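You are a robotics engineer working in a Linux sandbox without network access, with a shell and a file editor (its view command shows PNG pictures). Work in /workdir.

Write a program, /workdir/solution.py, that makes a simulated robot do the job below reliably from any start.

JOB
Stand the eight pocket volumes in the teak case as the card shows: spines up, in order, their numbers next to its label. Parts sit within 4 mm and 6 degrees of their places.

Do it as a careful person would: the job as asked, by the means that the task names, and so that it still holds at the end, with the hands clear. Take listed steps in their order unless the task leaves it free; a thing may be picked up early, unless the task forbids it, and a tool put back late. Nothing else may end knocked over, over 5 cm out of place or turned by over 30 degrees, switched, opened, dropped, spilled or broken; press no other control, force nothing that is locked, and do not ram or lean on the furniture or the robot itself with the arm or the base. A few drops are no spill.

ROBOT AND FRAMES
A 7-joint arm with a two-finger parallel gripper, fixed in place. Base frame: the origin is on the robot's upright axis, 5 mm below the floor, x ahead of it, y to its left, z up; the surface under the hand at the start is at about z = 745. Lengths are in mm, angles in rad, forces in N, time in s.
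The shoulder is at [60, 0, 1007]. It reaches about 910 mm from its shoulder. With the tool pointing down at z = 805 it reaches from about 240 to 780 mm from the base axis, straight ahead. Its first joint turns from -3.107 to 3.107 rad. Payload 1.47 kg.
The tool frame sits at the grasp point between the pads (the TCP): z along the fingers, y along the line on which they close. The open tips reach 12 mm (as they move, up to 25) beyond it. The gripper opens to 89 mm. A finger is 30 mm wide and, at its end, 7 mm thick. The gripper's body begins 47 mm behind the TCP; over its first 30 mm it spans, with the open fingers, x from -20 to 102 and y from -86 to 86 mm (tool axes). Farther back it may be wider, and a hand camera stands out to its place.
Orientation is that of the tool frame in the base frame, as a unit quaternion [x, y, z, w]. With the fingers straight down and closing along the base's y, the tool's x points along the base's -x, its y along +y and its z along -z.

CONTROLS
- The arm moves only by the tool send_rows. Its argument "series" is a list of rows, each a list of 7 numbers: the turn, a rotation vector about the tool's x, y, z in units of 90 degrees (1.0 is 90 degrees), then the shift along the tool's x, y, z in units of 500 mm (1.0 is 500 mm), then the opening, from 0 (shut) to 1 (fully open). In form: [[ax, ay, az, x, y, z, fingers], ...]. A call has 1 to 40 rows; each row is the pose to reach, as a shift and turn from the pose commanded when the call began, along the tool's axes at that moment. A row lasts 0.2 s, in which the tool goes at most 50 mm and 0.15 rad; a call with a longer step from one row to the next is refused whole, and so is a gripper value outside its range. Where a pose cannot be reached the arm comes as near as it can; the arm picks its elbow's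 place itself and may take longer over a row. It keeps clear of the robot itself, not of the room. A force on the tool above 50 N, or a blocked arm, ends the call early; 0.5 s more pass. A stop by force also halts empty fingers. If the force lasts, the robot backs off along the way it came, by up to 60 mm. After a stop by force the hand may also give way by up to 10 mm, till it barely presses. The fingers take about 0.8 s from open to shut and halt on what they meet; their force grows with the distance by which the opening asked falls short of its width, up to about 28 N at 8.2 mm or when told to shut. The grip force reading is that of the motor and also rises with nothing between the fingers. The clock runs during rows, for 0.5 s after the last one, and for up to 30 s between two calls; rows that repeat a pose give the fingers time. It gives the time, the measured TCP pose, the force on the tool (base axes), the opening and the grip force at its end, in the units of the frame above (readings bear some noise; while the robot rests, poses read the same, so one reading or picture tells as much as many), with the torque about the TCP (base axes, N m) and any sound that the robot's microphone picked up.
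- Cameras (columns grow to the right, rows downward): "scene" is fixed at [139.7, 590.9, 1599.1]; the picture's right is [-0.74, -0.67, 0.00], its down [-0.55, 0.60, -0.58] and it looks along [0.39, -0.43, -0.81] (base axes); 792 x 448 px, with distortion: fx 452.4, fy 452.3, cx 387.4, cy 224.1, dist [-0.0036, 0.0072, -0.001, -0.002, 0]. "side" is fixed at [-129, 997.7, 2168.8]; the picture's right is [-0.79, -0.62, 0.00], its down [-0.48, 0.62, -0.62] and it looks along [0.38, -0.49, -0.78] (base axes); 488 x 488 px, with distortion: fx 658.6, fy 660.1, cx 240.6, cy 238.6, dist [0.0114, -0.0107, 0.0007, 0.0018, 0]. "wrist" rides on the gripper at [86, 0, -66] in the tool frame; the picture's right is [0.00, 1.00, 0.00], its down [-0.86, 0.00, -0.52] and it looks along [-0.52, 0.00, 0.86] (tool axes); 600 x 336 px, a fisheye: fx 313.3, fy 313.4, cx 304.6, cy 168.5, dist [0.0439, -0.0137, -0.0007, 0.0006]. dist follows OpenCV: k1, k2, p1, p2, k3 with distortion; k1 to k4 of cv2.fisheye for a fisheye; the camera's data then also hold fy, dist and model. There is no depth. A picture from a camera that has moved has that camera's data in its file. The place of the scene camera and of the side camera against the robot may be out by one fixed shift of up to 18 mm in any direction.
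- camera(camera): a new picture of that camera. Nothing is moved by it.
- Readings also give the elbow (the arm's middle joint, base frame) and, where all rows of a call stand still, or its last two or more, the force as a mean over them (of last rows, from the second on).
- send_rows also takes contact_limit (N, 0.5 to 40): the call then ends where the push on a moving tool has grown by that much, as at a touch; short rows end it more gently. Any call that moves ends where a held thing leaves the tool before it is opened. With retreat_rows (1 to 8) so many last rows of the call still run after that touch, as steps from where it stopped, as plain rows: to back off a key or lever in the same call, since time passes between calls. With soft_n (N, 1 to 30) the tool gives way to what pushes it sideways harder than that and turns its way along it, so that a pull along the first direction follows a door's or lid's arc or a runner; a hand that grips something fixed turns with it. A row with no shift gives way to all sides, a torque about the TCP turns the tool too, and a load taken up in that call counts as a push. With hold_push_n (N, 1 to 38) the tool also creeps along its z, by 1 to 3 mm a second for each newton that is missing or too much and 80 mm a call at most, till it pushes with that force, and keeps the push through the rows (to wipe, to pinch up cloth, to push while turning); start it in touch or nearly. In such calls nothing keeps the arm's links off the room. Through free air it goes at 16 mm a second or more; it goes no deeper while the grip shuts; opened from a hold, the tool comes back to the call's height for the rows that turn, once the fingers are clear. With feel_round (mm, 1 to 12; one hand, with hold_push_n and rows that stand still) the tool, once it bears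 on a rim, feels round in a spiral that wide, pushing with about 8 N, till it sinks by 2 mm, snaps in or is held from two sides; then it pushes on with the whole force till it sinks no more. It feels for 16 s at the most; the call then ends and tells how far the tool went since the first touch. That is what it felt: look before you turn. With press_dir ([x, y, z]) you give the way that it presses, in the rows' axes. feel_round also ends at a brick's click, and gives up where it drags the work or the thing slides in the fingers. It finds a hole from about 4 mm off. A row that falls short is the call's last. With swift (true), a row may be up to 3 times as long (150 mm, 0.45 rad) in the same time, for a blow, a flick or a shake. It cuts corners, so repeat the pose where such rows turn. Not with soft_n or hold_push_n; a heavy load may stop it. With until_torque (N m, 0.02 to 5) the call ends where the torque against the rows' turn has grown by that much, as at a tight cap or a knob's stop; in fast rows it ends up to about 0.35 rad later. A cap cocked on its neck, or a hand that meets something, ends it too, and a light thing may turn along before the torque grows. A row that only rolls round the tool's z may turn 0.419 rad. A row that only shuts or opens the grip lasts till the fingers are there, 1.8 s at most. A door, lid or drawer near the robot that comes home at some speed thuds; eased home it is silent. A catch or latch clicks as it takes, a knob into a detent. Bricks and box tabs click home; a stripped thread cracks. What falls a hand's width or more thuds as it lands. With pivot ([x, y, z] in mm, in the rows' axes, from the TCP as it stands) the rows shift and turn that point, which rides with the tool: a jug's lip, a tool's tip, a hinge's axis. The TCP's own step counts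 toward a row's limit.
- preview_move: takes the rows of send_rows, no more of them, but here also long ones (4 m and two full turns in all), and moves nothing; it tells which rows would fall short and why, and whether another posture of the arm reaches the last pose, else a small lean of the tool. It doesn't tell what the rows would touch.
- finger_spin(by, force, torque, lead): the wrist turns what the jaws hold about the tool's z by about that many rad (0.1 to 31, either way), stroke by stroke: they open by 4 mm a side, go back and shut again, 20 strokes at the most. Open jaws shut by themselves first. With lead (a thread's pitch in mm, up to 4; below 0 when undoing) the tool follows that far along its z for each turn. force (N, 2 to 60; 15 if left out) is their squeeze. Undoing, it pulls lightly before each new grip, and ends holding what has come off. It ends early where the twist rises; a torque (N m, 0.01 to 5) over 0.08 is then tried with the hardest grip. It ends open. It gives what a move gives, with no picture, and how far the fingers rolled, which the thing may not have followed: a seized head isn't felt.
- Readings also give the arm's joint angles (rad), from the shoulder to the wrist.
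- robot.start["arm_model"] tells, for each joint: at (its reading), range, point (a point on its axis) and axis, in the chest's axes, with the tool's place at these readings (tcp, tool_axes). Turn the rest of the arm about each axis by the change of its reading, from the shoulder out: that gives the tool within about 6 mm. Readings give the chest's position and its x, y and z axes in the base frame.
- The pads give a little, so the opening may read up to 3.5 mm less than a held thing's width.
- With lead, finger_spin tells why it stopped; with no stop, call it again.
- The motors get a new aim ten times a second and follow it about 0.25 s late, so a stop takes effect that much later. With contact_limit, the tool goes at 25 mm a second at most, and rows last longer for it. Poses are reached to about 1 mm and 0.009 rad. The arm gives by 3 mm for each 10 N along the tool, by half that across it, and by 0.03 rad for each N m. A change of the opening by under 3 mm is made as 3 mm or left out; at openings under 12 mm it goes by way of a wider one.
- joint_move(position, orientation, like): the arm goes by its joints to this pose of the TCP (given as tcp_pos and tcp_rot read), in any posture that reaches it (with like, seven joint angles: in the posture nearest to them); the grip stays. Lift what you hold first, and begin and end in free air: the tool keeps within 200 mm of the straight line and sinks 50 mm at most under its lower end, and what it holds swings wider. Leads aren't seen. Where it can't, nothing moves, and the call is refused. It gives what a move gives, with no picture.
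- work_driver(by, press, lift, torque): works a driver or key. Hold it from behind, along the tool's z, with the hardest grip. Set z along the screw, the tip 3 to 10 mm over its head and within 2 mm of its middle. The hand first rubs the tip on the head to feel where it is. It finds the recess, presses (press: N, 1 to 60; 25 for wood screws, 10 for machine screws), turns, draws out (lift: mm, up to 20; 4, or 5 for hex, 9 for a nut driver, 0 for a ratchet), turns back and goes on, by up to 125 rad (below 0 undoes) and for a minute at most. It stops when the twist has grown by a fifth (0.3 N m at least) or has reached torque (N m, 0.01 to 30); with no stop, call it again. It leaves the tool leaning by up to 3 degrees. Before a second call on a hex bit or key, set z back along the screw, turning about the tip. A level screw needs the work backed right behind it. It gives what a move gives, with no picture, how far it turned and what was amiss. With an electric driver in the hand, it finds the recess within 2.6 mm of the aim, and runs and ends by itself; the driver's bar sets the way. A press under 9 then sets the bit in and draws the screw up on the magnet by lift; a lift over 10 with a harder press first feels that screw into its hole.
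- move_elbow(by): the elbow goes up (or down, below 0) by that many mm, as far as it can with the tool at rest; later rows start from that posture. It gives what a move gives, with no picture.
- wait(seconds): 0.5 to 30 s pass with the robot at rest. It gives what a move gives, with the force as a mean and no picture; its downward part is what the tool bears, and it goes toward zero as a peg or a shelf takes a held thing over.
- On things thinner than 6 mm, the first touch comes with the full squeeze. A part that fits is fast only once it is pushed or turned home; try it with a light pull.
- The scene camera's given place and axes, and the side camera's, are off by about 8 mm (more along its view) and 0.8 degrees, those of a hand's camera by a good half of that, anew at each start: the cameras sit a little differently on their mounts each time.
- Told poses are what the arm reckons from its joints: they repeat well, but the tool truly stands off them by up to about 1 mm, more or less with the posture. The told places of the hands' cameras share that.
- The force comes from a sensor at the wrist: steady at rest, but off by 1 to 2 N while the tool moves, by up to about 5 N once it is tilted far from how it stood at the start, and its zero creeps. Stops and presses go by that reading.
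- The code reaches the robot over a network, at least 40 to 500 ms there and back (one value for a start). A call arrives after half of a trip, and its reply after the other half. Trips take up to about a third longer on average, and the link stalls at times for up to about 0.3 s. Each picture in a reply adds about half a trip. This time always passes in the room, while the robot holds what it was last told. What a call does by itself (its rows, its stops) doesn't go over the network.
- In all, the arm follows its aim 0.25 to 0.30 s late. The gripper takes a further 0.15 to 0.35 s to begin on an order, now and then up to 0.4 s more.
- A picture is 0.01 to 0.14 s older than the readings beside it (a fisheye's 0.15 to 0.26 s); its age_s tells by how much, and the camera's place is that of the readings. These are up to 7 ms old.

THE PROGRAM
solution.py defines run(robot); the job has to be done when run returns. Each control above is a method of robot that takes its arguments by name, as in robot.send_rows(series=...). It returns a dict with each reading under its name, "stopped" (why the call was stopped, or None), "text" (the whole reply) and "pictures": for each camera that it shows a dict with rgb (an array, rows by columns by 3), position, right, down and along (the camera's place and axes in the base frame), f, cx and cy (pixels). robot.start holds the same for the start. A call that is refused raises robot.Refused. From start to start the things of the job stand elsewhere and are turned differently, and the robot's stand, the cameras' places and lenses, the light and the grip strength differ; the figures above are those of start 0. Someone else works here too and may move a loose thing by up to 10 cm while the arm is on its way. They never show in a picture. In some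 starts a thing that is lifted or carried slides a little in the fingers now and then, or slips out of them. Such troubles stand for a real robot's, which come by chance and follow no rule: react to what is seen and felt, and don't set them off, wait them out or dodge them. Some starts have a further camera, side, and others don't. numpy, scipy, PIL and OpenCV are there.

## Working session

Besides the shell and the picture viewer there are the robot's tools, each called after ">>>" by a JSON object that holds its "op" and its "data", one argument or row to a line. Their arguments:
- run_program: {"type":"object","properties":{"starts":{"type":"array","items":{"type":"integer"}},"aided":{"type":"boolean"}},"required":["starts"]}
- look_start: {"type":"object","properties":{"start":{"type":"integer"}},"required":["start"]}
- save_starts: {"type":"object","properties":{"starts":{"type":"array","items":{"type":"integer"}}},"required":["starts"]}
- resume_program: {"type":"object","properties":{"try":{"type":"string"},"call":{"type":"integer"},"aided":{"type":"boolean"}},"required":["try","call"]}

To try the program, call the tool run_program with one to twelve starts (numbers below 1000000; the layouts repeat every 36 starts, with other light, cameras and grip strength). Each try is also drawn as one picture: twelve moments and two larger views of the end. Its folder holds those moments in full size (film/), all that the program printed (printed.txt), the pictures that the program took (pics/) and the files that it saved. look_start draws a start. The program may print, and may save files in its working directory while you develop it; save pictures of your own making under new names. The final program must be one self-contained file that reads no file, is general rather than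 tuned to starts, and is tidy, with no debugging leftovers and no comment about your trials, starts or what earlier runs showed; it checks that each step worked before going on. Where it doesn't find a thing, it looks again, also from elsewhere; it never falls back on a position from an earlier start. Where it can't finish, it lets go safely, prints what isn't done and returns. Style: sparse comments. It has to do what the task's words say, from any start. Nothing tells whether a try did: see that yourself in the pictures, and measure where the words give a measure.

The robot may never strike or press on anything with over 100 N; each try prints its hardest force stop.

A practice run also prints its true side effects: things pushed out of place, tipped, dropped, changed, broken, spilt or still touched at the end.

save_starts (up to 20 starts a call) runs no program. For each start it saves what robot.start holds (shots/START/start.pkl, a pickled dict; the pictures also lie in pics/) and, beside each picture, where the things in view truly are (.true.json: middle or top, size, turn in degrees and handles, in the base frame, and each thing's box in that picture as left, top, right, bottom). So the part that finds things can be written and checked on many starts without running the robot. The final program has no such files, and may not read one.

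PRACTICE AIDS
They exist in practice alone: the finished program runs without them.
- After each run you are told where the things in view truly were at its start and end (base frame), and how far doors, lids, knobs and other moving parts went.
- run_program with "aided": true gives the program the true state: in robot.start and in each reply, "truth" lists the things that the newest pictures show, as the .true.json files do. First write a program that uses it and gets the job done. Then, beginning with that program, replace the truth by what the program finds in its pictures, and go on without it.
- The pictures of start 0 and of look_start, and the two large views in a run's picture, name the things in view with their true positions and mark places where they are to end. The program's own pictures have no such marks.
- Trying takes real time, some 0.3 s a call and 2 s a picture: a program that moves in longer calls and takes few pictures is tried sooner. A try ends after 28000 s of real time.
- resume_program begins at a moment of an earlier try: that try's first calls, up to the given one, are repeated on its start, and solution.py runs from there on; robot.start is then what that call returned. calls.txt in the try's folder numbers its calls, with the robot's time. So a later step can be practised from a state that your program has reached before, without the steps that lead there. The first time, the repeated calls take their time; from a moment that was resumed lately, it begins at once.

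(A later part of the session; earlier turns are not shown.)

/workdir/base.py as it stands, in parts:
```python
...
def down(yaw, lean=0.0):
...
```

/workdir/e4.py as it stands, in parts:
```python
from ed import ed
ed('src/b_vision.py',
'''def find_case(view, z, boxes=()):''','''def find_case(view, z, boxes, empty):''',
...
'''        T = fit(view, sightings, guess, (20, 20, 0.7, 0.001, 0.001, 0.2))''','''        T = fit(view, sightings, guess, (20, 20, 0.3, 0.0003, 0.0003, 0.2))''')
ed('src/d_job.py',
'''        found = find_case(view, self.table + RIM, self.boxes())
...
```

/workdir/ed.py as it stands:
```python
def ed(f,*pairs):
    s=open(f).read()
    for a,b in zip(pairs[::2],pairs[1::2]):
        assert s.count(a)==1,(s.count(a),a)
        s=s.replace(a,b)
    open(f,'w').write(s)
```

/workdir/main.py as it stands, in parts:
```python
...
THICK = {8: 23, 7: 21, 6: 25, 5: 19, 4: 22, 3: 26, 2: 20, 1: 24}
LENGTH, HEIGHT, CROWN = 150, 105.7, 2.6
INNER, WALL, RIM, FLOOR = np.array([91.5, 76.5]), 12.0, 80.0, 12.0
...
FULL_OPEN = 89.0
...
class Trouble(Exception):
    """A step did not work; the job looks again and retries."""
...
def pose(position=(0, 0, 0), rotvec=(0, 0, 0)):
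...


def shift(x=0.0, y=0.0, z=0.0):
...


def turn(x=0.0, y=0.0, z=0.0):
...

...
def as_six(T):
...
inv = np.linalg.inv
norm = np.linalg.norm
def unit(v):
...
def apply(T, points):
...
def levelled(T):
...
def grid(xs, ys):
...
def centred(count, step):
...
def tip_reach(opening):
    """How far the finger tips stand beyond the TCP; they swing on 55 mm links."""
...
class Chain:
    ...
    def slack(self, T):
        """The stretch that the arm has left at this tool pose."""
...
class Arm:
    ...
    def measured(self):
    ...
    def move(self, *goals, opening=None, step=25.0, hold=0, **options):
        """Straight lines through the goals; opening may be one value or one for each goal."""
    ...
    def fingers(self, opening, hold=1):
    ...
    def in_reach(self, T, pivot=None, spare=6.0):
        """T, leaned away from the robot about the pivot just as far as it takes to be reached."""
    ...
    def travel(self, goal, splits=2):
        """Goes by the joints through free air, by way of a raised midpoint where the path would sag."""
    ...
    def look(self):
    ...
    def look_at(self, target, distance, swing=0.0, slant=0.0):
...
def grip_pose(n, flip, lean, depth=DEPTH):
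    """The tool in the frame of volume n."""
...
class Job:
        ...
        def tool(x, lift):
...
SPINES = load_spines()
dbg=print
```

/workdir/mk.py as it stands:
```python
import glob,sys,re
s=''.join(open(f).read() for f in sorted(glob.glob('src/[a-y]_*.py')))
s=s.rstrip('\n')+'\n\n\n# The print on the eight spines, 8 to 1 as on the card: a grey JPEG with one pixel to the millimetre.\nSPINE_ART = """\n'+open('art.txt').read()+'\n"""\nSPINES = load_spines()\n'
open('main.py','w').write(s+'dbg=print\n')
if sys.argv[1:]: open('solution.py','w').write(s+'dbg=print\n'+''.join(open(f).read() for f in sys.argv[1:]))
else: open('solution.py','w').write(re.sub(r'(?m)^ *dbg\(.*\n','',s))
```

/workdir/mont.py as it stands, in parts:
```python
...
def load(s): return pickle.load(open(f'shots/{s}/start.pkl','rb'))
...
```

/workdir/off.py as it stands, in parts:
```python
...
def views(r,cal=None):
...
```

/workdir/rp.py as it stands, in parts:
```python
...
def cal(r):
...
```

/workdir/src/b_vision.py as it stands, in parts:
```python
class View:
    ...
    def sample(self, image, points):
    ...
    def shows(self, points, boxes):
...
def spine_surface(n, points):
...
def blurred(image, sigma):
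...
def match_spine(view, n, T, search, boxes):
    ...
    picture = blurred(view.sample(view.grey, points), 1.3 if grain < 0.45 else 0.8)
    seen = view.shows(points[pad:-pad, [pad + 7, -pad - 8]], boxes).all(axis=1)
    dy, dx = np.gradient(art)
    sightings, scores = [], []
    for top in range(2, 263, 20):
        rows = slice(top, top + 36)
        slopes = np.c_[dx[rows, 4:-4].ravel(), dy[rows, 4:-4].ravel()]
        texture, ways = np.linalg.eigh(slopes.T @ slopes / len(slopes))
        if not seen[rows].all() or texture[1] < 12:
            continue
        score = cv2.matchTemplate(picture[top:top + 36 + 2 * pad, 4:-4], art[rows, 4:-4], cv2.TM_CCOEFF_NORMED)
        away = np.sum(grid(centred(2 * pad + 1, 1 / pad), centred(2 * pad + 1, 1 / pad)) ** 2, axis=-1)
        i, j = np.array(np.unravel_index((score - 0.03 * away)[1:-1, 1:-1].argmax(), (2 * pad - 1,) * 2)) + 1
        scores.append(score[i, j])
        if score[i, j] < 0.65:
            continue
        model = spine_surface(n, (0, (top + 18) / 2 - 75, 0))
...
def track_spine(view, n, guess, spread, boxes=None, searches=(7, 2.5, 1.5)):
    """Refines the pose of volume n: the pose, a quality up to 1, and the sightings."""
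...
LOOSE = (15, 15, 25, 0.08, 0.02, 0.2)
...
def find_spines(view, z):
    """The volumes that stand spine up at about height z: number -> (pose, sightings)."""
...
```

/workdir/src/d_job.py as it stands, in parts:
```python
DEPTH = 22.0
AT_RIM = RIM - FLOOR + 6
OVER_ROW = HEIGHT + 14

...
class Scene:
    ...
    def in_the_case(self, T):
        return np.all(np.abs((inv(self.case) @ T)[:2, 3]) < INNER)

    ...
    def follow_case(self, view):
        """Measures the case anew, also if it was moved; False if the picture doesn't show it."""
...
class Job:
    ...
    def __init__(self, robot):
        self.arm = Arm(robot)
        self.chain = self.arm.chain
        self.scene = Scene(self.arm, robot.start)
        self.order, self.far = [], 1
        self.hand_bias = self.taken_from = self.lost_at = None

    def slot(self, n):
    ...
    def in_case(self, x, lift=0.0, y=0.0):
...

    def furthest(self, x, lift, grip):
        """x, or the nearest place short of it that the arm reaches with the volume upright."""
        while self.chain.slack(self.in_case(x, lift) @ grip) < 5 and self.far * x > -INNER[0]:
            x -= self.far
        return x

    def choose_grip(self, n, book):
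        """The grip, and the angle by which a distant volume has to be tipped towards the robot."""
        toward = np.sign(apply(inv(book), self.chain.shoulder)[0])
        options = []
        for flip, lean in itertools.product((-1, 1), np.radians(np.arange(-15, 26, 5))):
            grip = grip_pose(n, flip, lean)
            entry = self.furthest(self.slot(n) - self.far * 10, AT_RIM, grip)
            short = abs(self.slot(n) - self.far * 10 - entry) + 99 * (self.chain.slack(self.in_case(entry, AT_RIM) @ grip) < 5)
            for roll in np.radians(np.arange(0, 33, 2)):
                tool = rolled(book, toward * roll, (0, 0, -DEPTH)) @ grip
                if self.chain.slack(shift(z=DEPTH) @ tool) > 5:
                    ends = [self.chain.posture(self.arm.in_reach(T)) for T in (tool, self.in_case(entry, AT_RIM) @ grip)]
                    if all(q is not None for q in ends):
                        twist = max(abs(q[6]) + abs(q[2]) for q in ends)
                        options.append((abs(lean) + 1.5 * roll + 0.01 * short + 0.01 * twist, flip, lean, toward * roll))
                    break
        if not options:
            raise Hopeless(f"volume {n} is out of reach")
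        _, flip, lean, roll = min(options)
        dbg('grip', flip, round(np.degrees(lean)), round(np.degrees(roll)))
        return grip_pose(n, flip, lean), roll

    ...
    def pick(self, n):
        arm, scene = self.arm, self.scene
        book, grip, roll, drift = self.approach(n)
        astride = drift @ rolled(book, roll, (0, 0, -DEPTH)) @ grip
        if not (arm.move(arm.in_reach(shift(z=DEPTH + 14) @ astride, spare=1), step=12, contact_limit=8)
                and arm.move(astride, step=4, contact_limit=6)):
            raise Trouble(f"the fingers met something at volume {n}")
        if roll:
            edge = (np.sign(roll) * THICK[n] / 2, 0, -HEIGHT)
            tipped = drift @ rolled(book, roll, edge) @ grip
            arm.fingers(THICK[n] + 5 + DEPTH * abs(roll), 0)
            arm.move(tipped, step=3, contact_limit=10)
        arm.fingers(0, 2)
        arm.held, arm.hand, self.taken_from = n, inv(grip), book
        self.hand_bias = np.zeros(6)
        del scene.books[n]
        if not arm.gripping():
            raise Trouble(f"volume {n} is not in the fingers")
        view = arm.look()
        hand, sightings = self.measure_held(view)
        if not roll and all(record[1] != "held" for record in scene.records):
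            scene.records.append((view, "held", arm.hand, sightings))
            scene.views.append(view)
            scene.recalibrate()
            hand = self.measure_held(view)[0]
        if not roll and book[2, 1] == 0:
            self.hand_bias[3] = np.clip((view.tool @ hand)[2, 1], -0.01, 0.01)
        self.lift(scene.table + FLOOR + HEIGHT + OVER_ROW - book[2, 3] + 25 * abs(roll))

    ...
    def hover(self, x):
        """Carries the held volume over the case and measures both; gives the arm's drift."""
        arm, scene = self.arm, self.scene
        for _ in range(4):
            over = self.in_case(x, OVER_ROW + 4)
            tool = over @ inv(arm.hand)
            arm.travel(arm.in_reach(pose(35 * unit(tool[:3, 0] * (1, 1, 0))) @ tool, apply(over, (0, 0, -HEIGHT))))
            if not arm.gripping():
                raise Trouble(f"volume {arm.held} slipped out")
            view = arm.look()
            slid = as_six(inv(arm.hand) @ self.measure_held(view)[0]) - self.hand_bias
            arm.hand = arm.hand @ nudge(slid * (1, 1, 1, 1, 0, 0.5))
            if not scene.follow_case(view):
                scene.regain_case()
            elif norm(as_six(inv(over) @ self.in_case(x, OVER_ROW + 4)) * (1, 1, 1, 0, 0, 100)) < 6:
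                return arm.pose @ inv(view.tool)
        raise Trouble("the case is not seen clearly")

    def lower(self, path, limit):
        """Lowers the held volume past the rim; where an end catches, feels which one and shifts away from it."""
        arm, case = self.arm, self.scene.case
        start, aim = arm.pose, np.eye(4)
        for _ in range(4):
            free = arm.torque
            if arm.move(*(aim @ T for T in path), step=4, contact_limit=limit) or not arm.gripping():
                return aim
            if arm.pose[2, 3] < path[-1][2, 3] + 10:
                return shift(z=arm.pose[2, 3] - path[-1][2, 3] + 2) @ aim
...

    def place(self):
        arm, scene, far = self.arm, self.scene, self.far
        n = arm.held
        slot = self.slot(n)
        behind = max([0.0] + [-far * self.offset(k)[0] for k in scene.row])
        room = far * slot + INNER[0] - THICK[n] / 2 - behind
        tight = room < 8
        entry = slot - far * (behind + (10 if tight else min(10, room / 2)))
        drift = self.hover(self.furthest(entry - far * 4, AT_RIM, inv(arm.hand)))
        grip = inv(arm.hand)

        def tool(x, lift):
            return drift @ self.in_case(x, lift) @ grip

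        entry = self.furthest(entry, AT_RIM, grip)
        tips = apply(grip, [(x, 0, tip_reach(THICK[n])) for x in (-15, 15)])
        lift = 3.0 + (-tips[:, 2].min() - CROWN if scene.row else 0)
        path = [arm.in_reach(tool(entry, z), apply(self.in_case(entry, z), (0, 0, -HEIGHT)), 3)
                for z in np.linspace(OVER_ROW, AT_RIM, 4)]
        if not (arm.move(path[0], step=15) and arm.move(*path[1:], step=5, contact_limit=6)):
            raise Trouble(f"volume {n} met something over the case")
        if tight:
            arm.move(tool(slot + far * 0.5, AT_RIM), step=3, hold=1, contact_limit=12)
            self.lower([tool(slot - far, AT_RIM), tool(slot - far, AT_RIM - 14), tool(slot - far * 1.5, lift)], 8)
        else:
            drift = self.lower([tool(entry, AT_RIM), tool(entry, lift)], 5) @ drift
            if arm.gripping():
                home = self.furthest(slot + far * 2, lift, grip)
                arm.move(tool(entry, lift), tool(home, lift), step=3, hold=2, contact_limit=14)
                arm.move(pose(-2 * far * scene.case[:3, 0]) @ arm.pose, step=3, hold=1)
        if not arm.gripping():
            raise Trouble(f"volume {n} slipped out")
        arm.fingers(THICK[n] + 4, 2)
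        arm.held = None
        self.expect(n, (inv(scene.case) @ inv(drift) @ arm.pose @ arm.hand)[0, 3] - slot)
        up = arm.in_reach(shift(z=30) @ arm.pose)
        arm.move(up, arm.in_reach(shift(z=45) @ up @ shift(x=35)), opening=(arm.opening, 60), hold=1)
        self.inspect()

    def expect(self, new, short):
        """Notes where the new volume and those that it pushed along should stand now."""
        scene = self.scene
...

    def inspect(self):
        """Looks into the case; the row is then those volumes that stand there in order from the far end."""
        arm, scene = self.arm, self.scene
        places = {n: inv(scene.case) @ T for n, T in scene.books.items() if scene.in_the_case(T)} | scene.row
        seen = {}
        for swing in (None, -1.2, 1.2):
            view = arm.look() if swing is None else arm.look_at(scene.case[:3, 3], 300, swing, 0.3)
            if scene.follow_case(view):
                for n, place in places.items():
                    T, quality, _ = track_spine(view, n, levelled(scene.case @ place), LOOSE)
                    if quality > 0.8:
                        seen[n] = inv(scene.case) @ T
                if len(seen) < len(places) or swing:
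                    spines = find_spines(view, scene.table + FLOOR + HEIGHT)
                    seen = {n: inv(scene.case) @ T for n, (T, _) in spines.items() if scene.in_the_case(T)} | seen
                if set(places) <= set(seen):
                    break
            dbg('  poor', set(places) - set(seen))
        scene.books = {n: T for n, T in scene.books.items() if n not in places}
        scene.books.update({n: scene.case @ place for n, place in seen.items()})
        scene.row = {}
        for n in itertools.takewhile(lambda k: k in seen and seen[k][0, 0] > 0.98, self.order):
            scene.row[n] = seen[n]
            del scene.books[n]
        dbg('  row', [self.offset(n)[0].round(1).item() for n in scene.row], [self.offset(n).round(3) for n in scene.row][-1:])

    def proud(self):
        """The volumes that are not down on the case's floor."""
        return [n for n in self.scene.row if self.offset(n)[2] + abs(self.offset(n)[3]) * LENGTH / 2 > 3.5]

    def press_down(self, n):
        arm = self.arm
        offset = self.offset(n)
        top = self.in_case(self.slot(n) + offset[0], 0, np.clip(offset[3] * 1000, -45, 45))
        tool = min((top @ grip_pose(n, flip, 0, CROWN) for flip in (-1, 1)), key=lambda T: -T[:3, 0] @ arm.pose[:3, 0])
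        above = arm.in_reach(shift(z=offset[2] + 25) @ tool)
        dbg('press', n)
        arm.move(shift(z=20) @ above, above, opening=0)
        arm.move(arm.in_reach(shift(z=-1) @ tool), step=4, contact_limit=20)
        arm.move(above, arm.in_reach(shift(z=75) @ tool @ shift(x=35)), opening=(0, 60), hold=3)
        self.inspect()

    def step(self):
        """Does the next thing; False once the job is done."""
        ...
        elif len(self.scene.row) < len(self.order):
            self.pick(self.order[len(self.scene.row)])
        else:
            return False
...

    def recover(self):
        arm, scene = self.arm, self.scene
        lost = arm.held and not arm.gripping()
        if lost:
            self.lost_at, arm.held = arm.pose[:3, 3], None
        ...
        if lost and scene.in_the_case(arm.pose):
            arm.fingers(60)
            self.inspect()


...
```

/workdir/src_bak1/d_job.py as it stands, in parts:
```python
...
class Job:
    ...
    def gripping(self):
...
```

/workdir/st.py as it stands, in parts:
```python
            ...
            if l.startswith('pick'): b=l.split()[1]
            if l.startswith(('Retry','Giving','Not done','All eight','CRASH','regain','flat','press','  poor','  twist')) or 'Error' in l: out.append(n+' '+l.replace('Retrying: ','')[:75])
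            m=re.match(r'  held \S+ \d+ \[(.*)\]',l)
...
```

View /workdir/v/g.png

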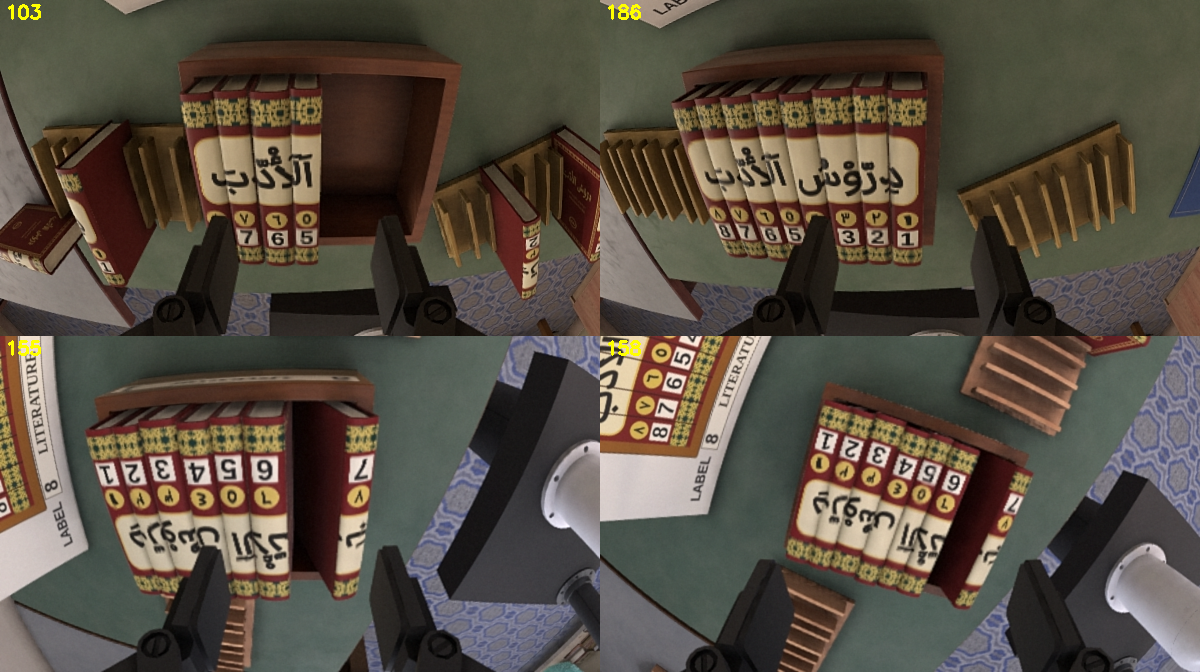

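```bash
cd /workdir && sed -n '/^#141 /,/^#180 /p' runs/010_start4/out.txt | cut -c1-130
```

```text
#141 send t318.8 [494.3,375.9,884.8] F[0.0,0.4,0.0] T[-0.04,0.0,0.02] g38.4/0.1 
#142 send t321.4 [494.7,376.0,848.1] F[0.0,0.3,0.2] T[-0.02,0.0,0.02] g38.4/0.2 
#143 send t323.3 [494.8,376.0,848.0] F[0.1,0.1,0.3] T[0.03,-0.02,0.01] g21.3/25.7 
#144 camera
  held 0.91 21 [ 0.22  -0.015  0.61   0.003  0.    -0.001]
#145 send t328.2 [494.9,375.9,971.6] F[0.1,0.4,-2.5] T[-0.05,0.0,0.02] g21.3/26.3 
#146 join t330.8 [401.8,16.9,975.0] F[-0.1,0.2,-2.3] T[-0.02,0.0,0.02] g20.7/26.1 
#147 camera
  held 0.81 20 [ 0.169  0.016  0.522  0.002 -0.     0.001]
  case [ 0.798  0.201 -0.585 -0.004] 0.0 4 [ 0.798  0.201 -0.585 -0.004]
#148 send t333.1 [398.3,52.4,970.8] F[0.1,0.3,-2.1] T[-0.03,0.02,0.02] g20.7/26.4 
#149 send t336.1 [399.0,52.5,925.3] F[0.3,0.0,-2.0] T[0.01,0.05,0.03] g20.7/25.9 
#150 send t339.6 [398.6,52.2,874.1] F[0.1,0.0,-2.4] T[0.01,0.02,0.02] g20.7/25.6 
#151 send t341.9 [410.2,54.9,873.5] F[-3.3,-0.6,-1.6] T[-0.05,0.11,0.03] g20.7/25.9 
#152 send t342.9 [409.8,54.9,873.5] F[-1.0,0.0,-2.5] T[-0.04,0.09,0.01] g20.7/25.5 
#153 send t344.4 [409.7,54.7,874.6] F[-0.2,0.2,-0.6] T[-0.03,-0.02,0.02] g24.3/0.0 
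#154 send t346.3 [416.5,19.8,949.2] F[0.1,0.3,0.0] T[-0.02,0.01,0.01] g59.7/0.0 
#155 camera
  case [ 0.67   0.233 -0.525 -0.002] 0.65 16 [ 1.931  0.513 -0.578  0.004]
  poor {7}
#156 join t350.7 [474.9,46.5,1012.4] F[0.0,0.3,0.3] T[-0.02,0.01,0.02] g59.7/0.0 
#157 send t352.1 [474.9,46.5,1012.3] F[-0.1,0.2,0.2] T[0.03,-0.02,0.03] g88.5/0.2 
#158 camera
  case [-1.378 -0.056 -0.067  0.002] 0.0 9 [-1.378 -0.056 -0.067  0.002]
  poor {7}
#159 join t358.8 [466.7,84.9,1012.0] F[-0.1,-0.1,0.0] T[0.02,-0.02,0.01] g88.5/0.1 
#160 camera
  case [-0.209 -0.068 -0.116  0.003] 0.68 27 [-0.4   -0.018  0.199  0.005]
  poor {7}
  row [0.6, 0.4, 0.5, 0.5, 0.0, -0.3] [array([-0.266,  0.008, -0.983, -0.001,  0.   ,  0.001])]
#161 join t364.2 [554.5,-75.9,1115.4] F[-0.1,0.2,0.0] T[0.0,-0.01,0.01] g88.5/0.1 
#162 camera
seen []
#163 join t369.0 [417.8,404.7,1114.9] F[-0.2,0.0,0.1] T[0.01,-0.02,0.01] g88.5/0.1 
#164 camera
seen []
#165 join t372.7 [511.5,164.5,1115.2] F[0.2,0.1,0.3] T[0.0,0.04,0.02] g88.5/0.1 
#166 camera
seen [7]
grip -1 0 0
#167 join t378.5 [373.3,39.4,917.8] F[0.1,0.1,0.3] T[0.0,0.02,0.02] g88.5/0.0 
#168 send t380.1 [373.4,39.5,917.9] F[0.0,0.1,0.2] T[0.0,0.0,0.02] g39.3/0.0 
#169 camera
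pick 7 0.85 7 [ 1.369  0.348 -0.859  0.008 -0.    -0.01 ] 113.6
#170 send t382.9 [372.7,47.7,884.3] F[0.2,0.0,0.2] T[0.01,0.02,0.02] g39.3/0.1 
#171 send t385.5 [373.0,47.9,848.0] F[0.2,0.0,0.6] T[0.02,0.02,0.03] g39.3/0.1 
#172 send t387.4 [376.4,48.6,850.4] F[3.7,0.9,0.8] T[0.1,-0.23,-0.04] g26.4/25.8 
#173 camera
  held 0.77 22 [-3.547 -0.999 -1.828 -0.013 -0.    -0.002]
#174 send t392.3 [372.9,48.2,972.1] F[-0.1,0.2,-2.1] T[-0.01,0.0,0.02] g20.7/25.7 
#175 join t393.3 [402.0,16.9,975.5] F[0.1,0.1,-1.7] T[-0.01,0.0,0.01] g20.7/26.0 
#176 camera
  held 0.84 21 [-0.07  -0.707 -5.239  0.007 -0.     0.002]
  case [ 0.376  0.57  -0.163 -0.001] 0.0 1 [ 0.376  0.57  -0.163 -0.001]
#177 send t395.4 [399.2,54.0,976.4] F[0.0,-0.1,-2.0] T[0.04,0.01,0.02] g20.7/26.5 
#178 send t398.4 [399.7,53.7,930.1] F[-0.1,0.1,-2.0] T[0.01,-0.01,0.02] g20.7/26.0 
#179 send t402.3 [399.6,53.5,873.9] F[0.1,0.1,-2.0] T[0.0,0.02,0.03] g20.7/26.1 
#180 send t404.6 [410.1,55.6,873.4] F[-4.4,-0.8,-0.3] T[-0.06,0.28,-0.01] g20.7/25.5 
```

```bash
cd /workdir && cat tpl2.py | tail -12; wc -c art.txt; cat > q2.py <<'EOF'
from off import *
from rp import cal,table
r=(10,19); V,log=views(r,cal(r)); v=V[103]
ims=[]
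for x in (15,):
    g=grid(np.arange(-60,60,.2),np.arange(35,-35,-.2))
    P=np.stack([g[...,0]*0+x,g[...,0],g[...,1]],-1)
    im=np.clip(v.sample(v.rgb,apply(v.tool,P))*2.5,0,255).astype(np.uint8)[:,:,::-1].copy()
    w=v.opening; tip=tip_reach(w)
    for s in (-1,1):
        for o in (0,7,10):
            for b in range(0,50,10): cv2.circle(im,(int((s*(w/2+o)+60)*5),int((35-tip+b)*5)),2,(0,255,255),-1)
    ims.append(im)
mosaic(ims,1,'v/g.png')
EOF
python3 q2.py
```

```text
import pickle,cv2,numpy as np,base64,textwrap
out=pickle.load(open('tpl.pkl','rb'));TH={1:24,2:20,3:26,4:22,5:19,6:25,7:21,8:23}
ims=[]
for n in range(8,0,-1):
    T,t,b=out[n]; g=cv2.cvtColor(T.astype(np.float32),cv2.COLOR_RGB2GRAY); k=(b-t)*.25/140.4
    x=63.5+(np.arange(TH[n]*4)-(TH[n]*4-1)/2)*k; y=(t+b)/2+(np.arange(600)-299.5)*k
    X,Y=np.meshgrid(x,y); im=cv2.remap(g,X.astype(np.float32),Y.astype(np.float32),cv2.INTER_CUBIC)
    ims.append(cv2.resize(im,(TH[n],150),interpolation=cv2.INTER_AREA))
A=np.clip(np.hstack(ims),0,255).astype(np.uint8)
ok,b=cv2.imencode('.jpg',A,[cv2.IMWRITE_JPEG_QUALITY,55,cv2.IMWRITE_JPEG_OPTIMIZE,1]); print(len(b),np.abs(cv2.imdecode(b,0)*1.-A).mean())
open('art.txt','w').write('\n'.join(textwrap.wrap(base64.b64encode(b).decode(),116)))
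7863 art.txt
```

View /workdir/v/g.png

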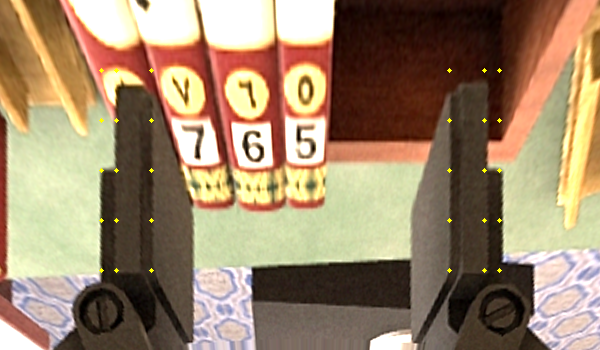

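```bash
cd /workdir && cp art.txt art_old.txt && cat > q3.py <<'EOF'
from off import *
from rp import cal,table
import re,pickle
S={n:[] for n in THICK}
for d in sorted(glob.glob('runs/010_*')+glob.glob('runs/009_*')+glob.glob('runs/008_*')):
    r=(int(d[5:8]),int(d.split('start')[1]))
    import os,shutil
    if not os.path.exists(d+'/out.txt'): shutil.copy(d+'/printed.txt',d+'/out.txt')
    if r==(9,4): continue
    V,log=views(r,cal(r)); n=None
    for l in open(d+'/out.txt'):
        if l.startswith('#'): i=int(l.split()[0][1:])
        kind=None
        if l.startswith('pick'): n=int(l.split()[1]); kind='a'
        if l.startswith('  row') and i in V and V[i].opening<65: kind='i'
        if not kind: continue
        v=V[i]; best=[]
        for flip in (-1,1):
            g=levelled(v.tool@(shift(-8,0,70) if kind=='a' else shift(-35,0,97))@inv(grip_pose(n,flip,0)))
            best.append(track_spine(v,n,g,LOOSE))
        T,q,s=max(best,key=lambda b:b[1])
        if q<.78: continue
        P=apply(T,spine_surface(n,grid(centred(2*THICK[n],.5),centred(300,.5))))
        S[n].append((kind,v.sample(v.grey,P),v.shows(P,v.screens).all(1),q,r,i,T))
pickle.dump(S,open('tplS.pkl','wb'))
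for n in THICK: print(n,len(S[n]),np.round([np.mean([s[3] for s in S[n] if s[0]==k]) for k in 'ai'],2))
EOF
python3 q3.py; cat > q4.py <<'EOF'
from off import *
import pickle,textwrap
S=pickle.load(open('tplS.pkl','rb')); ims=[]
for n in THICK:
    acc=0;w=0
    for kind,im,seen,q,*_ in S[n]:
        ref=SPINES[n]; c=slice(6,-6)
        gain=ref[seen][:,c].mean()/im[seen][:,c].mean()
        k=cv2.blur(cv2.erode(seen.astype(np.float32)[:,None],np.ones((15,1))),(1,15))*(2 if kind=='a' else 1)+1e-6
        acc=acc+im*gain*k; w=w+k
    ims.append(acc/w)
A=np.hstack(ims).astype(np.float32); A=A+0.8*(A-blurred(A,1.2))
B=np.clip(cv2.resize(A,None,fx=.5,fy=.5,interpolation=cv2.INTER_AREA),0,255).astype(np.uint8)[::-1]
ok,b=cv2.imencode('.jpg',B,[cv2.IMWRITE_JPEG_QUALITY,60,cv2.IMWRITE_JPEG_OPTIMIZE,1]); print(len(b))
open('art_new.txt','w').write('\n'.join(textwrap.wrap(base64.b64encode(b).decode(),116)))
cv2.imwrite('v/g.png',np.hstack([np.hstack(list(SPINES.values()))[::-1],cv2.resize(cv2.imdecode(b,0),None,fx=2,fy=2,interpolation=cv2.INTER_CUBIC)]))
EOF
python3 q4.py
```

```text
8 19 [0.98 0.98]
7 24 [0.96 0.9 ]
6 25 [0.98 0.97]
5 25 [0.98 0.97]
4 22 [0.94 0.95]
3 19 [0.96 0.96]
2 25 [0.95 0.9 ]
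1 18 [0.98 0.96]
6143[ WARN:0@0.226] global loadsave.cpp:1063 imwrite_ Unsupported depth image for selected encoder is fallbacked to CV_8U.
```

View /workdir/v/g.png

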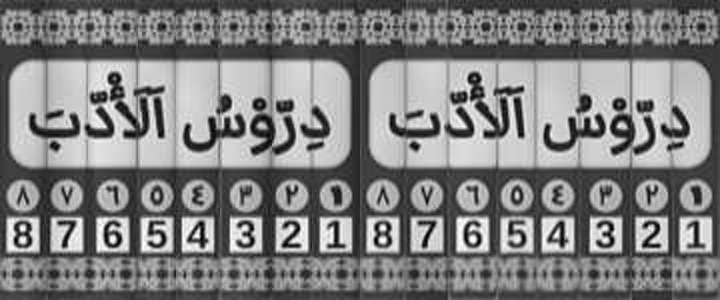

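```bash
cd /workdir && cp art_new.txt art.txt && cat > e5.py <<'EOF'
from ed import ed
ed('src/b_vision.py','''or texture[1] < 12:''','''or art[rows, 6:-6].std() < 12:''')
s=open('src/d_job.py').read()
a=s.index('    def lower(self'); b=s.index('    def expect(self')
s=s[:a]+'''    def place(self):
        """Takes the held volume in by one corner first, presses the row together with it and sets it down.

        It leans away from the row to leave room for a finger, and rocks upright when let go.
        """
        arm, scene, far = self.arm, self.scene, self.far
        n = arm.held
        slot, last = self.slot(n), n == self.order[-1]
        behind = max([0.0] + [-far * self.offset(k)[0] for k in scene.row])
        entry = self.furthest(n, slot - far * (behind + 8), inv(arm.hand))
        drift = self.hover(entry)
        grip = inv(arm.hand)

        def tool(*where):
            return drift @ self.stance(n, *where) @ grip

        ends = [end for end in (-1, 1) if self.chain.slack(tool(entry, AT_RIM, 0, end * DIP)) > 3] or [0]
        end = ends[self.tries % len(ends)]
        self.tries += 1
        path = [arm.in_reach(tool(entry, z), apply(self.stance(n, entry, z), (0, 0, -HEIGHT)), 3)
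                for z in np.linspace(OVER_ROW, AT_RIM, 4)]
        if not (arm.move(path[0], step=15) and arm.move(*path[1:], step=5, contact_limit=6)):
            raise Trouble(f"volume {n} met something over the case")
        if INNER[0] + far * entry < THICK[n] / 2 + 10:
            arm.move(tool(slot + far * min(self.tries, 3), AT_RIM), step=3, hold=1, contact_limit=14)
            entry = slot - far * (1.4 - 0.7 * min(self.tries, 3) if last else 6)
        bottom = tool(entry, 1.5)
        if last:
            tips = apply(grip, [(x, 0, tip_reach(THICK[n])) for x in (-15, 15)])
            bottom = tool(slot - far * 1.5, 3 - CROWN - tips[:, 2].min())
        path = [tool(entry, AT_RIM, 3 * end, end * DIP), tool(entry, IN_RIM, 3 * end, end * DIP),
                tool(entry, IN_RIM, -1.5 * end, end * DIP), tool(entry, IN_RIM - 2, -1.5 * end), tool(entry, IN_RIM - 14)]
        if not arm.move(*path, bottom, step=4, contact_limit=9 if last else 6):
            short = arm.pose[2, 3] - bottom[2, 3]
            dbg('  short', round(short, 1))
            if short > 12 or not arm.gripping():
                raise Trouble(f"volume {n} caught on the way in")
            drift = shift(z=short + 1.5) @ drift
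        rest = slot - far * 1.5
        if not last:
            rest = self.furthest(n, slot + far * (2 if behind < 1.2 else 4.5), grip, 2)
            arm.move(tool(entry, 1.5), tool(rest, 1.5), step=3, hold=2, contact_limit=14)
            rest += (arm.measured() - tool(rest, 1.5))[:3, 3] @ scene.case[:3, 0] - far * 0.7
            arm.move(tool(rest, 0), step=3)
        if not arm.gripping():
            raise Trouble(f"volume {n} slipped out")
        arm.fingers(THICK[n] + 4, 2)
        arm.held = None
        self.expect(n, rest - slot)
        arm.move(arm.in_reach(pose(28 * self.stance(n, rest, 0)[:3, 2]) @ arm.pose, spare=1), step=6)
        self.inspect()

'''+s[b:]
a=s.index('    def furthest(self'); b=s.index('    def choose_grip')
s=s[:a]+'''    def stance(self, n, x, lift, y=0.0, dip=0.0):
        """Volume n with its lowest corner at this lift: one end dipped, and leaning unless it is the last."""
        corner = np.array([-self.far * THICK[n] / 2, -np.sign(dip) * LENGTH / 2, -HEIGHT])
        lean = -self.far * LEAN * (n != self.order[-1])
        return self.in_case(x, lift, y) @ pose(corner, (0, lean, 0)) @ turn(x=dip) @ pose(-corner)

    def furthest(self, n, x, grip, lift=AT_RIM):
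        """x, or the nearest place short of it that the arm reaches with volume n."""
        while self.chain.slack(self.stance(n, x, lift) @ grip) < 5 and self.far * x > -INNER[0] - WALL:
            x -= self.far
        return x

'''+s[b:]
a=s.index('    def inspect(self'); b=s.index('    def step(self')
s=s[:a]+'''    def inspect(self):
        """Backs off and looks into the case; the row is then those volumes that stand there in order."""
        arm, scene = self.arm, self.scene
        height = max(0, scene.table + FLOOR + HEIGHT + 98 - arm.pose[2, 3])
        arm.move(arm.in_reach(shift(z=height) @ arm.pose @ shift(x=35)), opening=FULL_OPEN, hold=2)
        places = {n: inv(scene.case) @ T for n, T in scene.books.items() if scene.in_the_case(T)} | scene.row
        seen = {}
        for swing in (None, -1.2, 1.2):
            view = arm.look() if swing is None else arm.look_at(scene.case[:3, 3], 300, swing, 0.3)
            if scene.follow_case(view):
                for n, place in places.items():
                    T, quality, _ = track_spine(view, n, levelled(scene.case @ place), LOOSE)
                    if quality > 0.75:
                        seen[n] = inv(scene.case) @ T
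                if len(seen) < len(places) or swing:
                    spines = find_spines(view, scene.table + FLOOR + HEIGHT)
                    seen = {n: inv(scene.case) @ T for n, (T, _) in spines.items() if scene.in_the_case(T)} | seen
                if set(places) <= set(seen):
                    break
            dbg('  poor', set(places) - set(seen))
        scene.books = {n: T for n, T in scene.books.items() if n not in places}
        scene.books.update({n: scene.case @ place for n, place in seen.items()})
        standing = [n for n, T in seen.items() if T[0, 0] > 0.98 and T[2, 3] > FLOOR + HEIGHT - RIM - 8
                    and abs(T[0, 3]) + THICK[n] / 2 < INNER[0] + 4]
        scene.row = {n: seen[n] for n in itertools.takewhile(standing.__contains__, self.order)}
        scene.books = {n: T for n, T in scene.books.items() if n not in scene.row}
        self.fallen = [n for n in places if n not in standing]
        dbg('  row', [self.offset(n)[0].round(1).item() for n in scene.row], [self.offset(n).round(3) for n in scene.row][-1:], 'z', [self.offset(n)[2].round(1).item() for n in scene.row])

    def proud(self):
        """The volumes that are not down on the case's floor."""
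        return [n for n in self.scene.row if self.offset(n)[2] + abs(self.offset(n)[3]) * LENGTH / 3 > 3.5]

    def poke(self, n, start, end, limit):
        """Pushes volume n with the shut fingers, their tips going from start to end."""
        arm = self.arm
        grip = max((grip_pose(n, flip, 0, CROWN) for flip in (-1, 1)), key=lambda T: (start @ T)[:3, 0] @ arm.pose[:3, 0])
        clear = shift(z=self.scene.table + FLOOR + HEIGHT + 45 - min(start[2, 3], end[2, 3]))
        dbg('press', n)
        arm.travel(arm.in_reach(clear @ start @ grip))
        arm.fingers(0)
        if arm.move(arm.in_reach(start @ grip, start[:3, 3]), step=5, contact_limit=6):
            arm.move(arm.in_reach(end @ grip, end[:3, 3]), step=5, contact_limit=limit)
        back = pose(3 * unit((start - end)[:3, 3])) @ arm.pose
        arm.move(back, arm.in_reach(clear @ back), step=10)
        self.inspect()

    def press_down(self, n):
        offset = self.offset(n)
        top = self.in_case(self.slot(n) + offset[0], 0, np.clip(offset[3] * 1000, -45, 45))
        self.poke(n, shift(z=offset[2] + 12) @ top, shift(z=-2) @ top, 20)

    def push_upright(self, n):
        """Sweeps the finger tips over the rim, to raise a volume that leans on the case's near end."""
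        level = RIM - FLOOR - HEIGHT + CROWN + 3
        self.scene.books[n] = self.in_case(self.slot(n))
        self.poke(n, self.in_case(-self.far * (INNER[0] + 28), level),
                  self.in_case(self.slot(n) - self.far * (THICK[n] / 2 + 7), level), 10)
        self.fallen = []

'''+s[b:]
open('src/d_job.py','w').write(s)
ed('src/d_job.py',
'''AT_RIM = RIM - FLOOR + 6
''','''LEAN, DIP = 0.115, 0.09
AT_RIM, IN_RIM = RIM - FLOOR + 8, RIM - FLOOR - 5
''',
'''            entry = self.furthest(self.slot(n) - self.far * 10, AT_RIM, grip)
            short = abs(self.slot(n) - self.far * 10 - entry) + 99 * (self.chain.slack(self.in_case(entry, AT_RIM) @ grip) < 5)
''','''            entry = self.furthest(n, self.slot(n) - self.far * 8, grip)
            over_case = self.stance(n, entry, AT_RIM) @ grip
            short = abs(self.slot(n) - self.far * 8 - entry) + 99 * (self.chain.slack(over_case) < 5)
''',
'''for T in (tool, self.in_case(entry, AT_RIM) @ grip)]''','''for T in (tool, over_case)]''',
'''            over = self.in_case(x, OVER_ROW + 4)
''','''            over = self.stance(arm.held, x, OVER_ROW + 4)
''',
'''            elif norm(as_six(inv(over) @ self.in_case(x, OVER_ROW + 4)) * (1, 1, 1, 0, 0, 100)) < 6:''',
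'''            elif norm(as_six(inv(over) @ self.stance(arm.held, x, OVER_ROW + 4)) * (1, 1, 1, 0, 0, 100)) < 6:''',
'''        self.hand_bias = np.zeros(6)
        del''','''        self.hand_bias, self.tries = np.zeros(6), 0
        del''',
'''        self.order, self.far = [], 1
''','''        self.order, self.far = [], 1
        self.fallen, self.tries = [], 0
''',
'''            self.pick(self.order[len(self.scene.row)])
''','''            n = self.order[len(self.scene.row)]
            if n in self.fallen:
                self.push_upright(n)
            else:
                self.pick(n)
''',
'''[:2, 3]) < INNER)''','''[:2, 3]) < INNER + WALL)''',
'''        lost = arm.held and not arm.gripping()
''','''        lost = None if arm.gripping() else arm.held
''',
'''            arm.fingers(60)
            self.inspect()''','''            scene.books[lost] = self.in_case((inv(scene.case) @ arm.pose)[0, 3])
            self.inspect()''')
ed('st.py',"'  twist')","'  short')")
EOF
python3 e5.py && python3 mk.py dbg.py && python3 -c "import main"
```

```text
(no output)
```

>>> {"op": "run_program", "data": {
  "starts": [8,16,17,30]
}}

```text
start 8: the program ran to its end; ended at 1702 s after 817 calls; force stops 0; side effects: none; picture: runs/011_start8/film.png
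truly, at the start (base frame, mm): teak book case middle [336.0, 622.0, 782.0], turned 48.0 degrees; pocket volume middle [-5.0, 709.0, 803.0], turned -28.0 degrees; pocket volume middle [43.0, 684.0, 803.0], turned 152.0 degrees; pocket volume middle [90.0, 658.0, 803.0], turned -28.0 degrees; pocket volume middle [138.0, 633.0, 803.0], turned -28.0 degrees; pocket volume middle [343.0, 417.0, 803.0], turned -44.0 degrees; pocket volume middle [382.0, 380.0, 803.0], turned 136.0 degrees; pocket volume middle [421.0, 342.0, 803.0], turned -44.0 degrees; pocket volume middle [460.0, 305.0, 803.0], turned -44.0 degrees; sorting stand middle [67.0, 671.0, 761.0], turned -28.0 degrees; sorting stand middle [401.0, 361.0, 761.0], turned -44.0 degrees
truly, at the end (base frame, mm): teak book case middle [337.0, 622.0, 782.0], turned 48.0 degrees; pocket volume middle [-5.0, 709.0, 803.0], turned -28.0 degrees; pocket volume middle [43.0, 684.0, 803.0], turned 152.0 degrees; pocket volume middle [387.0, 680.0, 806.0], turned 48.0 degrees; pocket volume middle [138.0, 633.0, 803.0], turned -28.0 degrees; pocket volume middle [343.0, 417.0, 803.0], turned -44.0 degrees; pocket volume middle [352.0, 664.0, 823.0], turned 48.0 degrees; pocket volume middle [421.0, 342.0, 803.0], turned -44.0 degrees; pocket volume middle [460.0, 305.0, 803.0], turned -44.0 degrees; sorting stand middle [67.0, 671.0, 761.0], turned -28.0 degrees

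start 16: the program ran to its end; ended at 439 s after 183 calls; force stops 0; side effects: none; picture: runs/011_start16/film.png
truly, at the start (base frame, mm): teak book case middle [332.0, 330.0, 775.0], turned 33.0 degrees; pocket volume middle [270.0, 753.0, 786.0], turned -104.0 degrees; pocket volume middle [255.0, 604.0, 797.0], turned 119.0 degrees; pocket volume middle [282.0, 557.0, 796.0], turned -61.0 degrees; pocket volume middle [308.0, 510.0, 796.0], turned -61.0 degrees; pocket volume middle [461.0, 215.0, 797.0], turned -25.0 degrees; pocket volume middle [510.0, 192.0, 797.0], turned 155.0 degrees; pocket volume middle [560.0, 170.0, 796.0], turned -25.0 degrees; pocket volume middle [609.0, 147.0, 796.0], turned -25.0 degrees; sorting stand middle [535.0, 181.0, 754.0], turned -25.0 degrees; sorting stand middle [268.0, 581.0, 754.0], turned -61.0 degrees
truly, at the end (base frame, mm): teak book case middle [333.0, 330.0, 775.0], turned 34.0 degrees; pocket volume middle [360.0, 349.0, 798.0], turned 34.0 degrees; pocket volume middle [286.0, 298.0, 799.0], turned 34.0 degrees; pocket volume middle [398.0, 373.0, 798.0], turned 34.0 degrees; pocket volume middle [305.0, 311.0, 798.0], turned 34.0 degrees; pocket volume middle [323.0, 324.0, 799.0], turned 34.0 degrees; pocket volume middle [379.0, 361.0, 799.0], turned 34.0 degrees; pocket volume middle [267.0, 286.0, 798.0], turned 34.0 degrees; pocket volume middle [340.0, 334.0, 799.0], turned 34.0 degrees; sorting stand middle [268.0, 581.0, 754.0], turned -61.0 degrees; sorting stand middle [535.0, 181.0, 754.0], turned -25.0 degrees

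start 17: the program ran to its end; ended at 437 s after 170 calls; force stops 0; side effects: none; picture: runs/011_start17/film.png
truly, at the start (base frame, mm): teak book case middle [337.0, 435.0, 788.0], turned -51.0 degrees; pocket volume middle [178.0, 782.0, 800.0], turned -82.0 degrees; pocket volume middle [175.0, 649.0, 810.0], turned 138.0 degrees; pocket volume middle [215.0, 613.0, 810.0], turned -42.0 degrees; pocket volume middle [255.0, 577.0, 810.0], turned -42.0 degrees; pocket volume middle [501.0, 345.0, 810.0], turned -80.0 degrees; pocket volume middle [511.0, 292.0, 810.0], turned 100.0 degrees; pocket volume middle [521.0, 239.0, 810.0], turned -80.0 degrees; pocket volume middle [531.0, 186.0, 810.0], turned -80.0 degrees; sorting stand middle [195.0, 631.0, 767.0], turned -42.0 degrees
truly, at the end (base frame, mm): teak book case middle [337.0, 436.0, 788.0], turned -52.0 degrees; pocket volume middle [357.0, 409.0, 812.0], turned -52.0 degrees; pocket volume middle [302.0, 480.0, 812.0], turned -52.0 degrees; pocket volume middle [386.0, 373.0, 812.0], turned -52.0 degrees; pocket volume middle [316.0, 462.0, 812.0], turned -52.0 degrees; pocket volume middle [329.0, 444.0, 812.0], turned -52.0 degrees; pocket volume middle [371.0, 391.0, 812.0], turned -52.0 degrees; pocket volume middle [287.0, 497.0, 812.0], turned -52.0 degrees; pocket volume middle [342.0, 428.0, 812.0], turned -52.0 degrees; sorting stand middle [516.0, 266.0, 767.0], turned -80.0 degrees; picture card middle [538.0, 665.0, 881.0], turned -47.0 degrees; sorting stand middle [195.0, 631.0, 767.0], turned -42.0 degrees

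start 30: the program ran to its end; ended at 387 s after 176 calls; force stops 0; side effects: none; picture: runs/011_start30/film.png
truly, at the start (base frame, mm): teak book case middle [350.0, 526.0, 781.0], turned -42.0 degrees; pocket volume middle [146.0, 727.0, 793.0], turned -103.0 degrees; pocket volume middle [71.0, 614.0, 803.0], turned 133.0 degrees; pocket volume middle [108.0, 575.0, 803.0], turned -47.0 degrees; pocket volume middle [144.0, 535.0, 803.0], turned -47.0 degrees; pocket volume middle [410.0, 335.0, 803.0], turned -46.0 degrees; pocket volume middle [448.0, 296.0, 803.0], turned 134.0 degrees; pocket volume middle [486.0, 257.0, 803.0], turned -46.0 degrees; pocket volume middle [524.0, 219.0, 803.0], turned -46.0 degrees; sorting stand middle [90.0, 594.0, 760.0], turned -47.0 degrees
truly, at the end (base frame, mm): teak book case middle [349.0, 527.0, 781.0], turned -42.0 degrees; pocket volume middle [374.0, 504.0, 805.0], turned -42.0 degrees; pocket volume middle [308.0, 564.0, 805.0], turned -42.0 degrees; pocket volume middle [408.0, 473.0, 805.0], turned -42.0 degrees; pocket volume middle [325.0, 549.0, 805.0], turned -42.0 degrees; pocket volume middle [341.0, 534.0, 805.0], turned -42.0 degrees; pocket volume middle [392.0, 489.0, 805.0], turned -42.0 degrees; pocket volume middle [291.0, 578.0, 805.0], turned -42.0 degrees; pocket volume middle [357.0, 521.0, 805.0], turned -42.0 degrees; picture card middle [551.0, 682.0, 874.0], turned -45.0 degrees; sorting stand middle [467.0, 277.0, 760.0], turned -46.0 degrees; sorting stand middle [90.0, 594.0, 760.0], turned -47.0 degrees
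```

```bash
cd /workdir && python3 st.py 11; grep -h '^label' runs/011*/out.txt
```

```text
011_start8 | #41 stopped on the way (the held thing left the tool; the commanded pose is now | #44   poor {1, 2} | #46   poor {1, 2} | #49   poor {1, 2} | #49 press 1 | #56   poor {1} | #58   poor {1} | #61   poor {1} | #74 it found no way there; nothing moved | #88 it found no way there; nothing moved | #102 it found no way there; nothing moved | #116 it found no way there; nothing moved | #130 it found no way there; nothing moved | #144 it found no way there; nothing moved | #158 it found no way there; nothing moved | #172 it found no way there; nothing moved | #186 it found no way there; nothing moved | #200 it found no way there; nothing moved | #214 it found no way there; nothing moved | #228 it found no way there; nothing moved | #242 it found no way there; nothing moved | #256 it found no way there; nothing moved | #270 it found no way there; nothing moved | #284 it found no way there; nothing moved | #298 it found no way there; nothing moved | #312 it found no way there; nothing moved | #326 it found no way there; nothing moved | #340 it found no way there; nothing moved | #354 it found no way there; nothing moved | #368 it found no way there; nothing moved | #382 it found no way there; nothing moved | #396 it found no way there; nothing moved | #410 it found no way there; nothing moved | #424 it found no way there; nothing moved | #438 it found no way there; nothing moved | #452 it found no way there; nothing moved | #466 it found no way there; nothing moved | #480 it found no way there; nothing moved | #494 it found no way there; nothing moved | #508 it found no way there; nothing moved | #522 it found no way there; nothing moved | #536 it found no way there; nothing moved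 | #550 it found no way there; nothing moved | #564 it found no way there; nothing moved | #578 it found no way there; nothing moved | #592 it found no way there; nothing moved | #606 it found no way there; nothing moved | #620 it found no way there; nothing moved | #634 it found no way there; nothing moved | #648 it found no way there; nothing moved | #662 it found no way there; nothing moved | #676 it found no way there; nothing moved | #690 it found no way there; nothing moved | #704 it found no way there; nothing moved | #718 it found no way there; nothing moved | #732 it found no way there; nothing moved | #746 it found no way there; nothing moved | #760 it found no way there; nothing moved | #774 it found no way there; nothing moved | #788 it found no way there; nothing moved | #802 it found no way there; nothing moved | #816 it found no way there; nothing moved | #817 Not done: volumes [1, 2, 3, 4, 5, 6, 7, 8] are not in place. | []
011_start30 | #176 All eight volumes stand in the case. | [1.9, 2.5, 2.7, 2.4, 2.8, 2.8, 2.8, 3.6]
011_start16 | #172   short 51.1 | #172 volume 8 caught on the way in | #183 All eight volumes stand in the case. | [-2.4, -2.7, -2.5, -2.6, -2.3, -2.3, -2.4, -3.0]
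011_start17 | #49   short 2.5 | slid3(-0,-3,0.00) | #127   short 4.3 | slid2(0,-4,0.01) | slid1(1,-5,0.01) | #170 All eight volumes stand in the case. | [1.3, 1.3, 1.7, 1.6, 1.9, 1.8, 2.2, 3.1]
label 1.6019506011163258
label -0.9940339112272955
label -1.0555396290378458
label 0.8910548253014772
```

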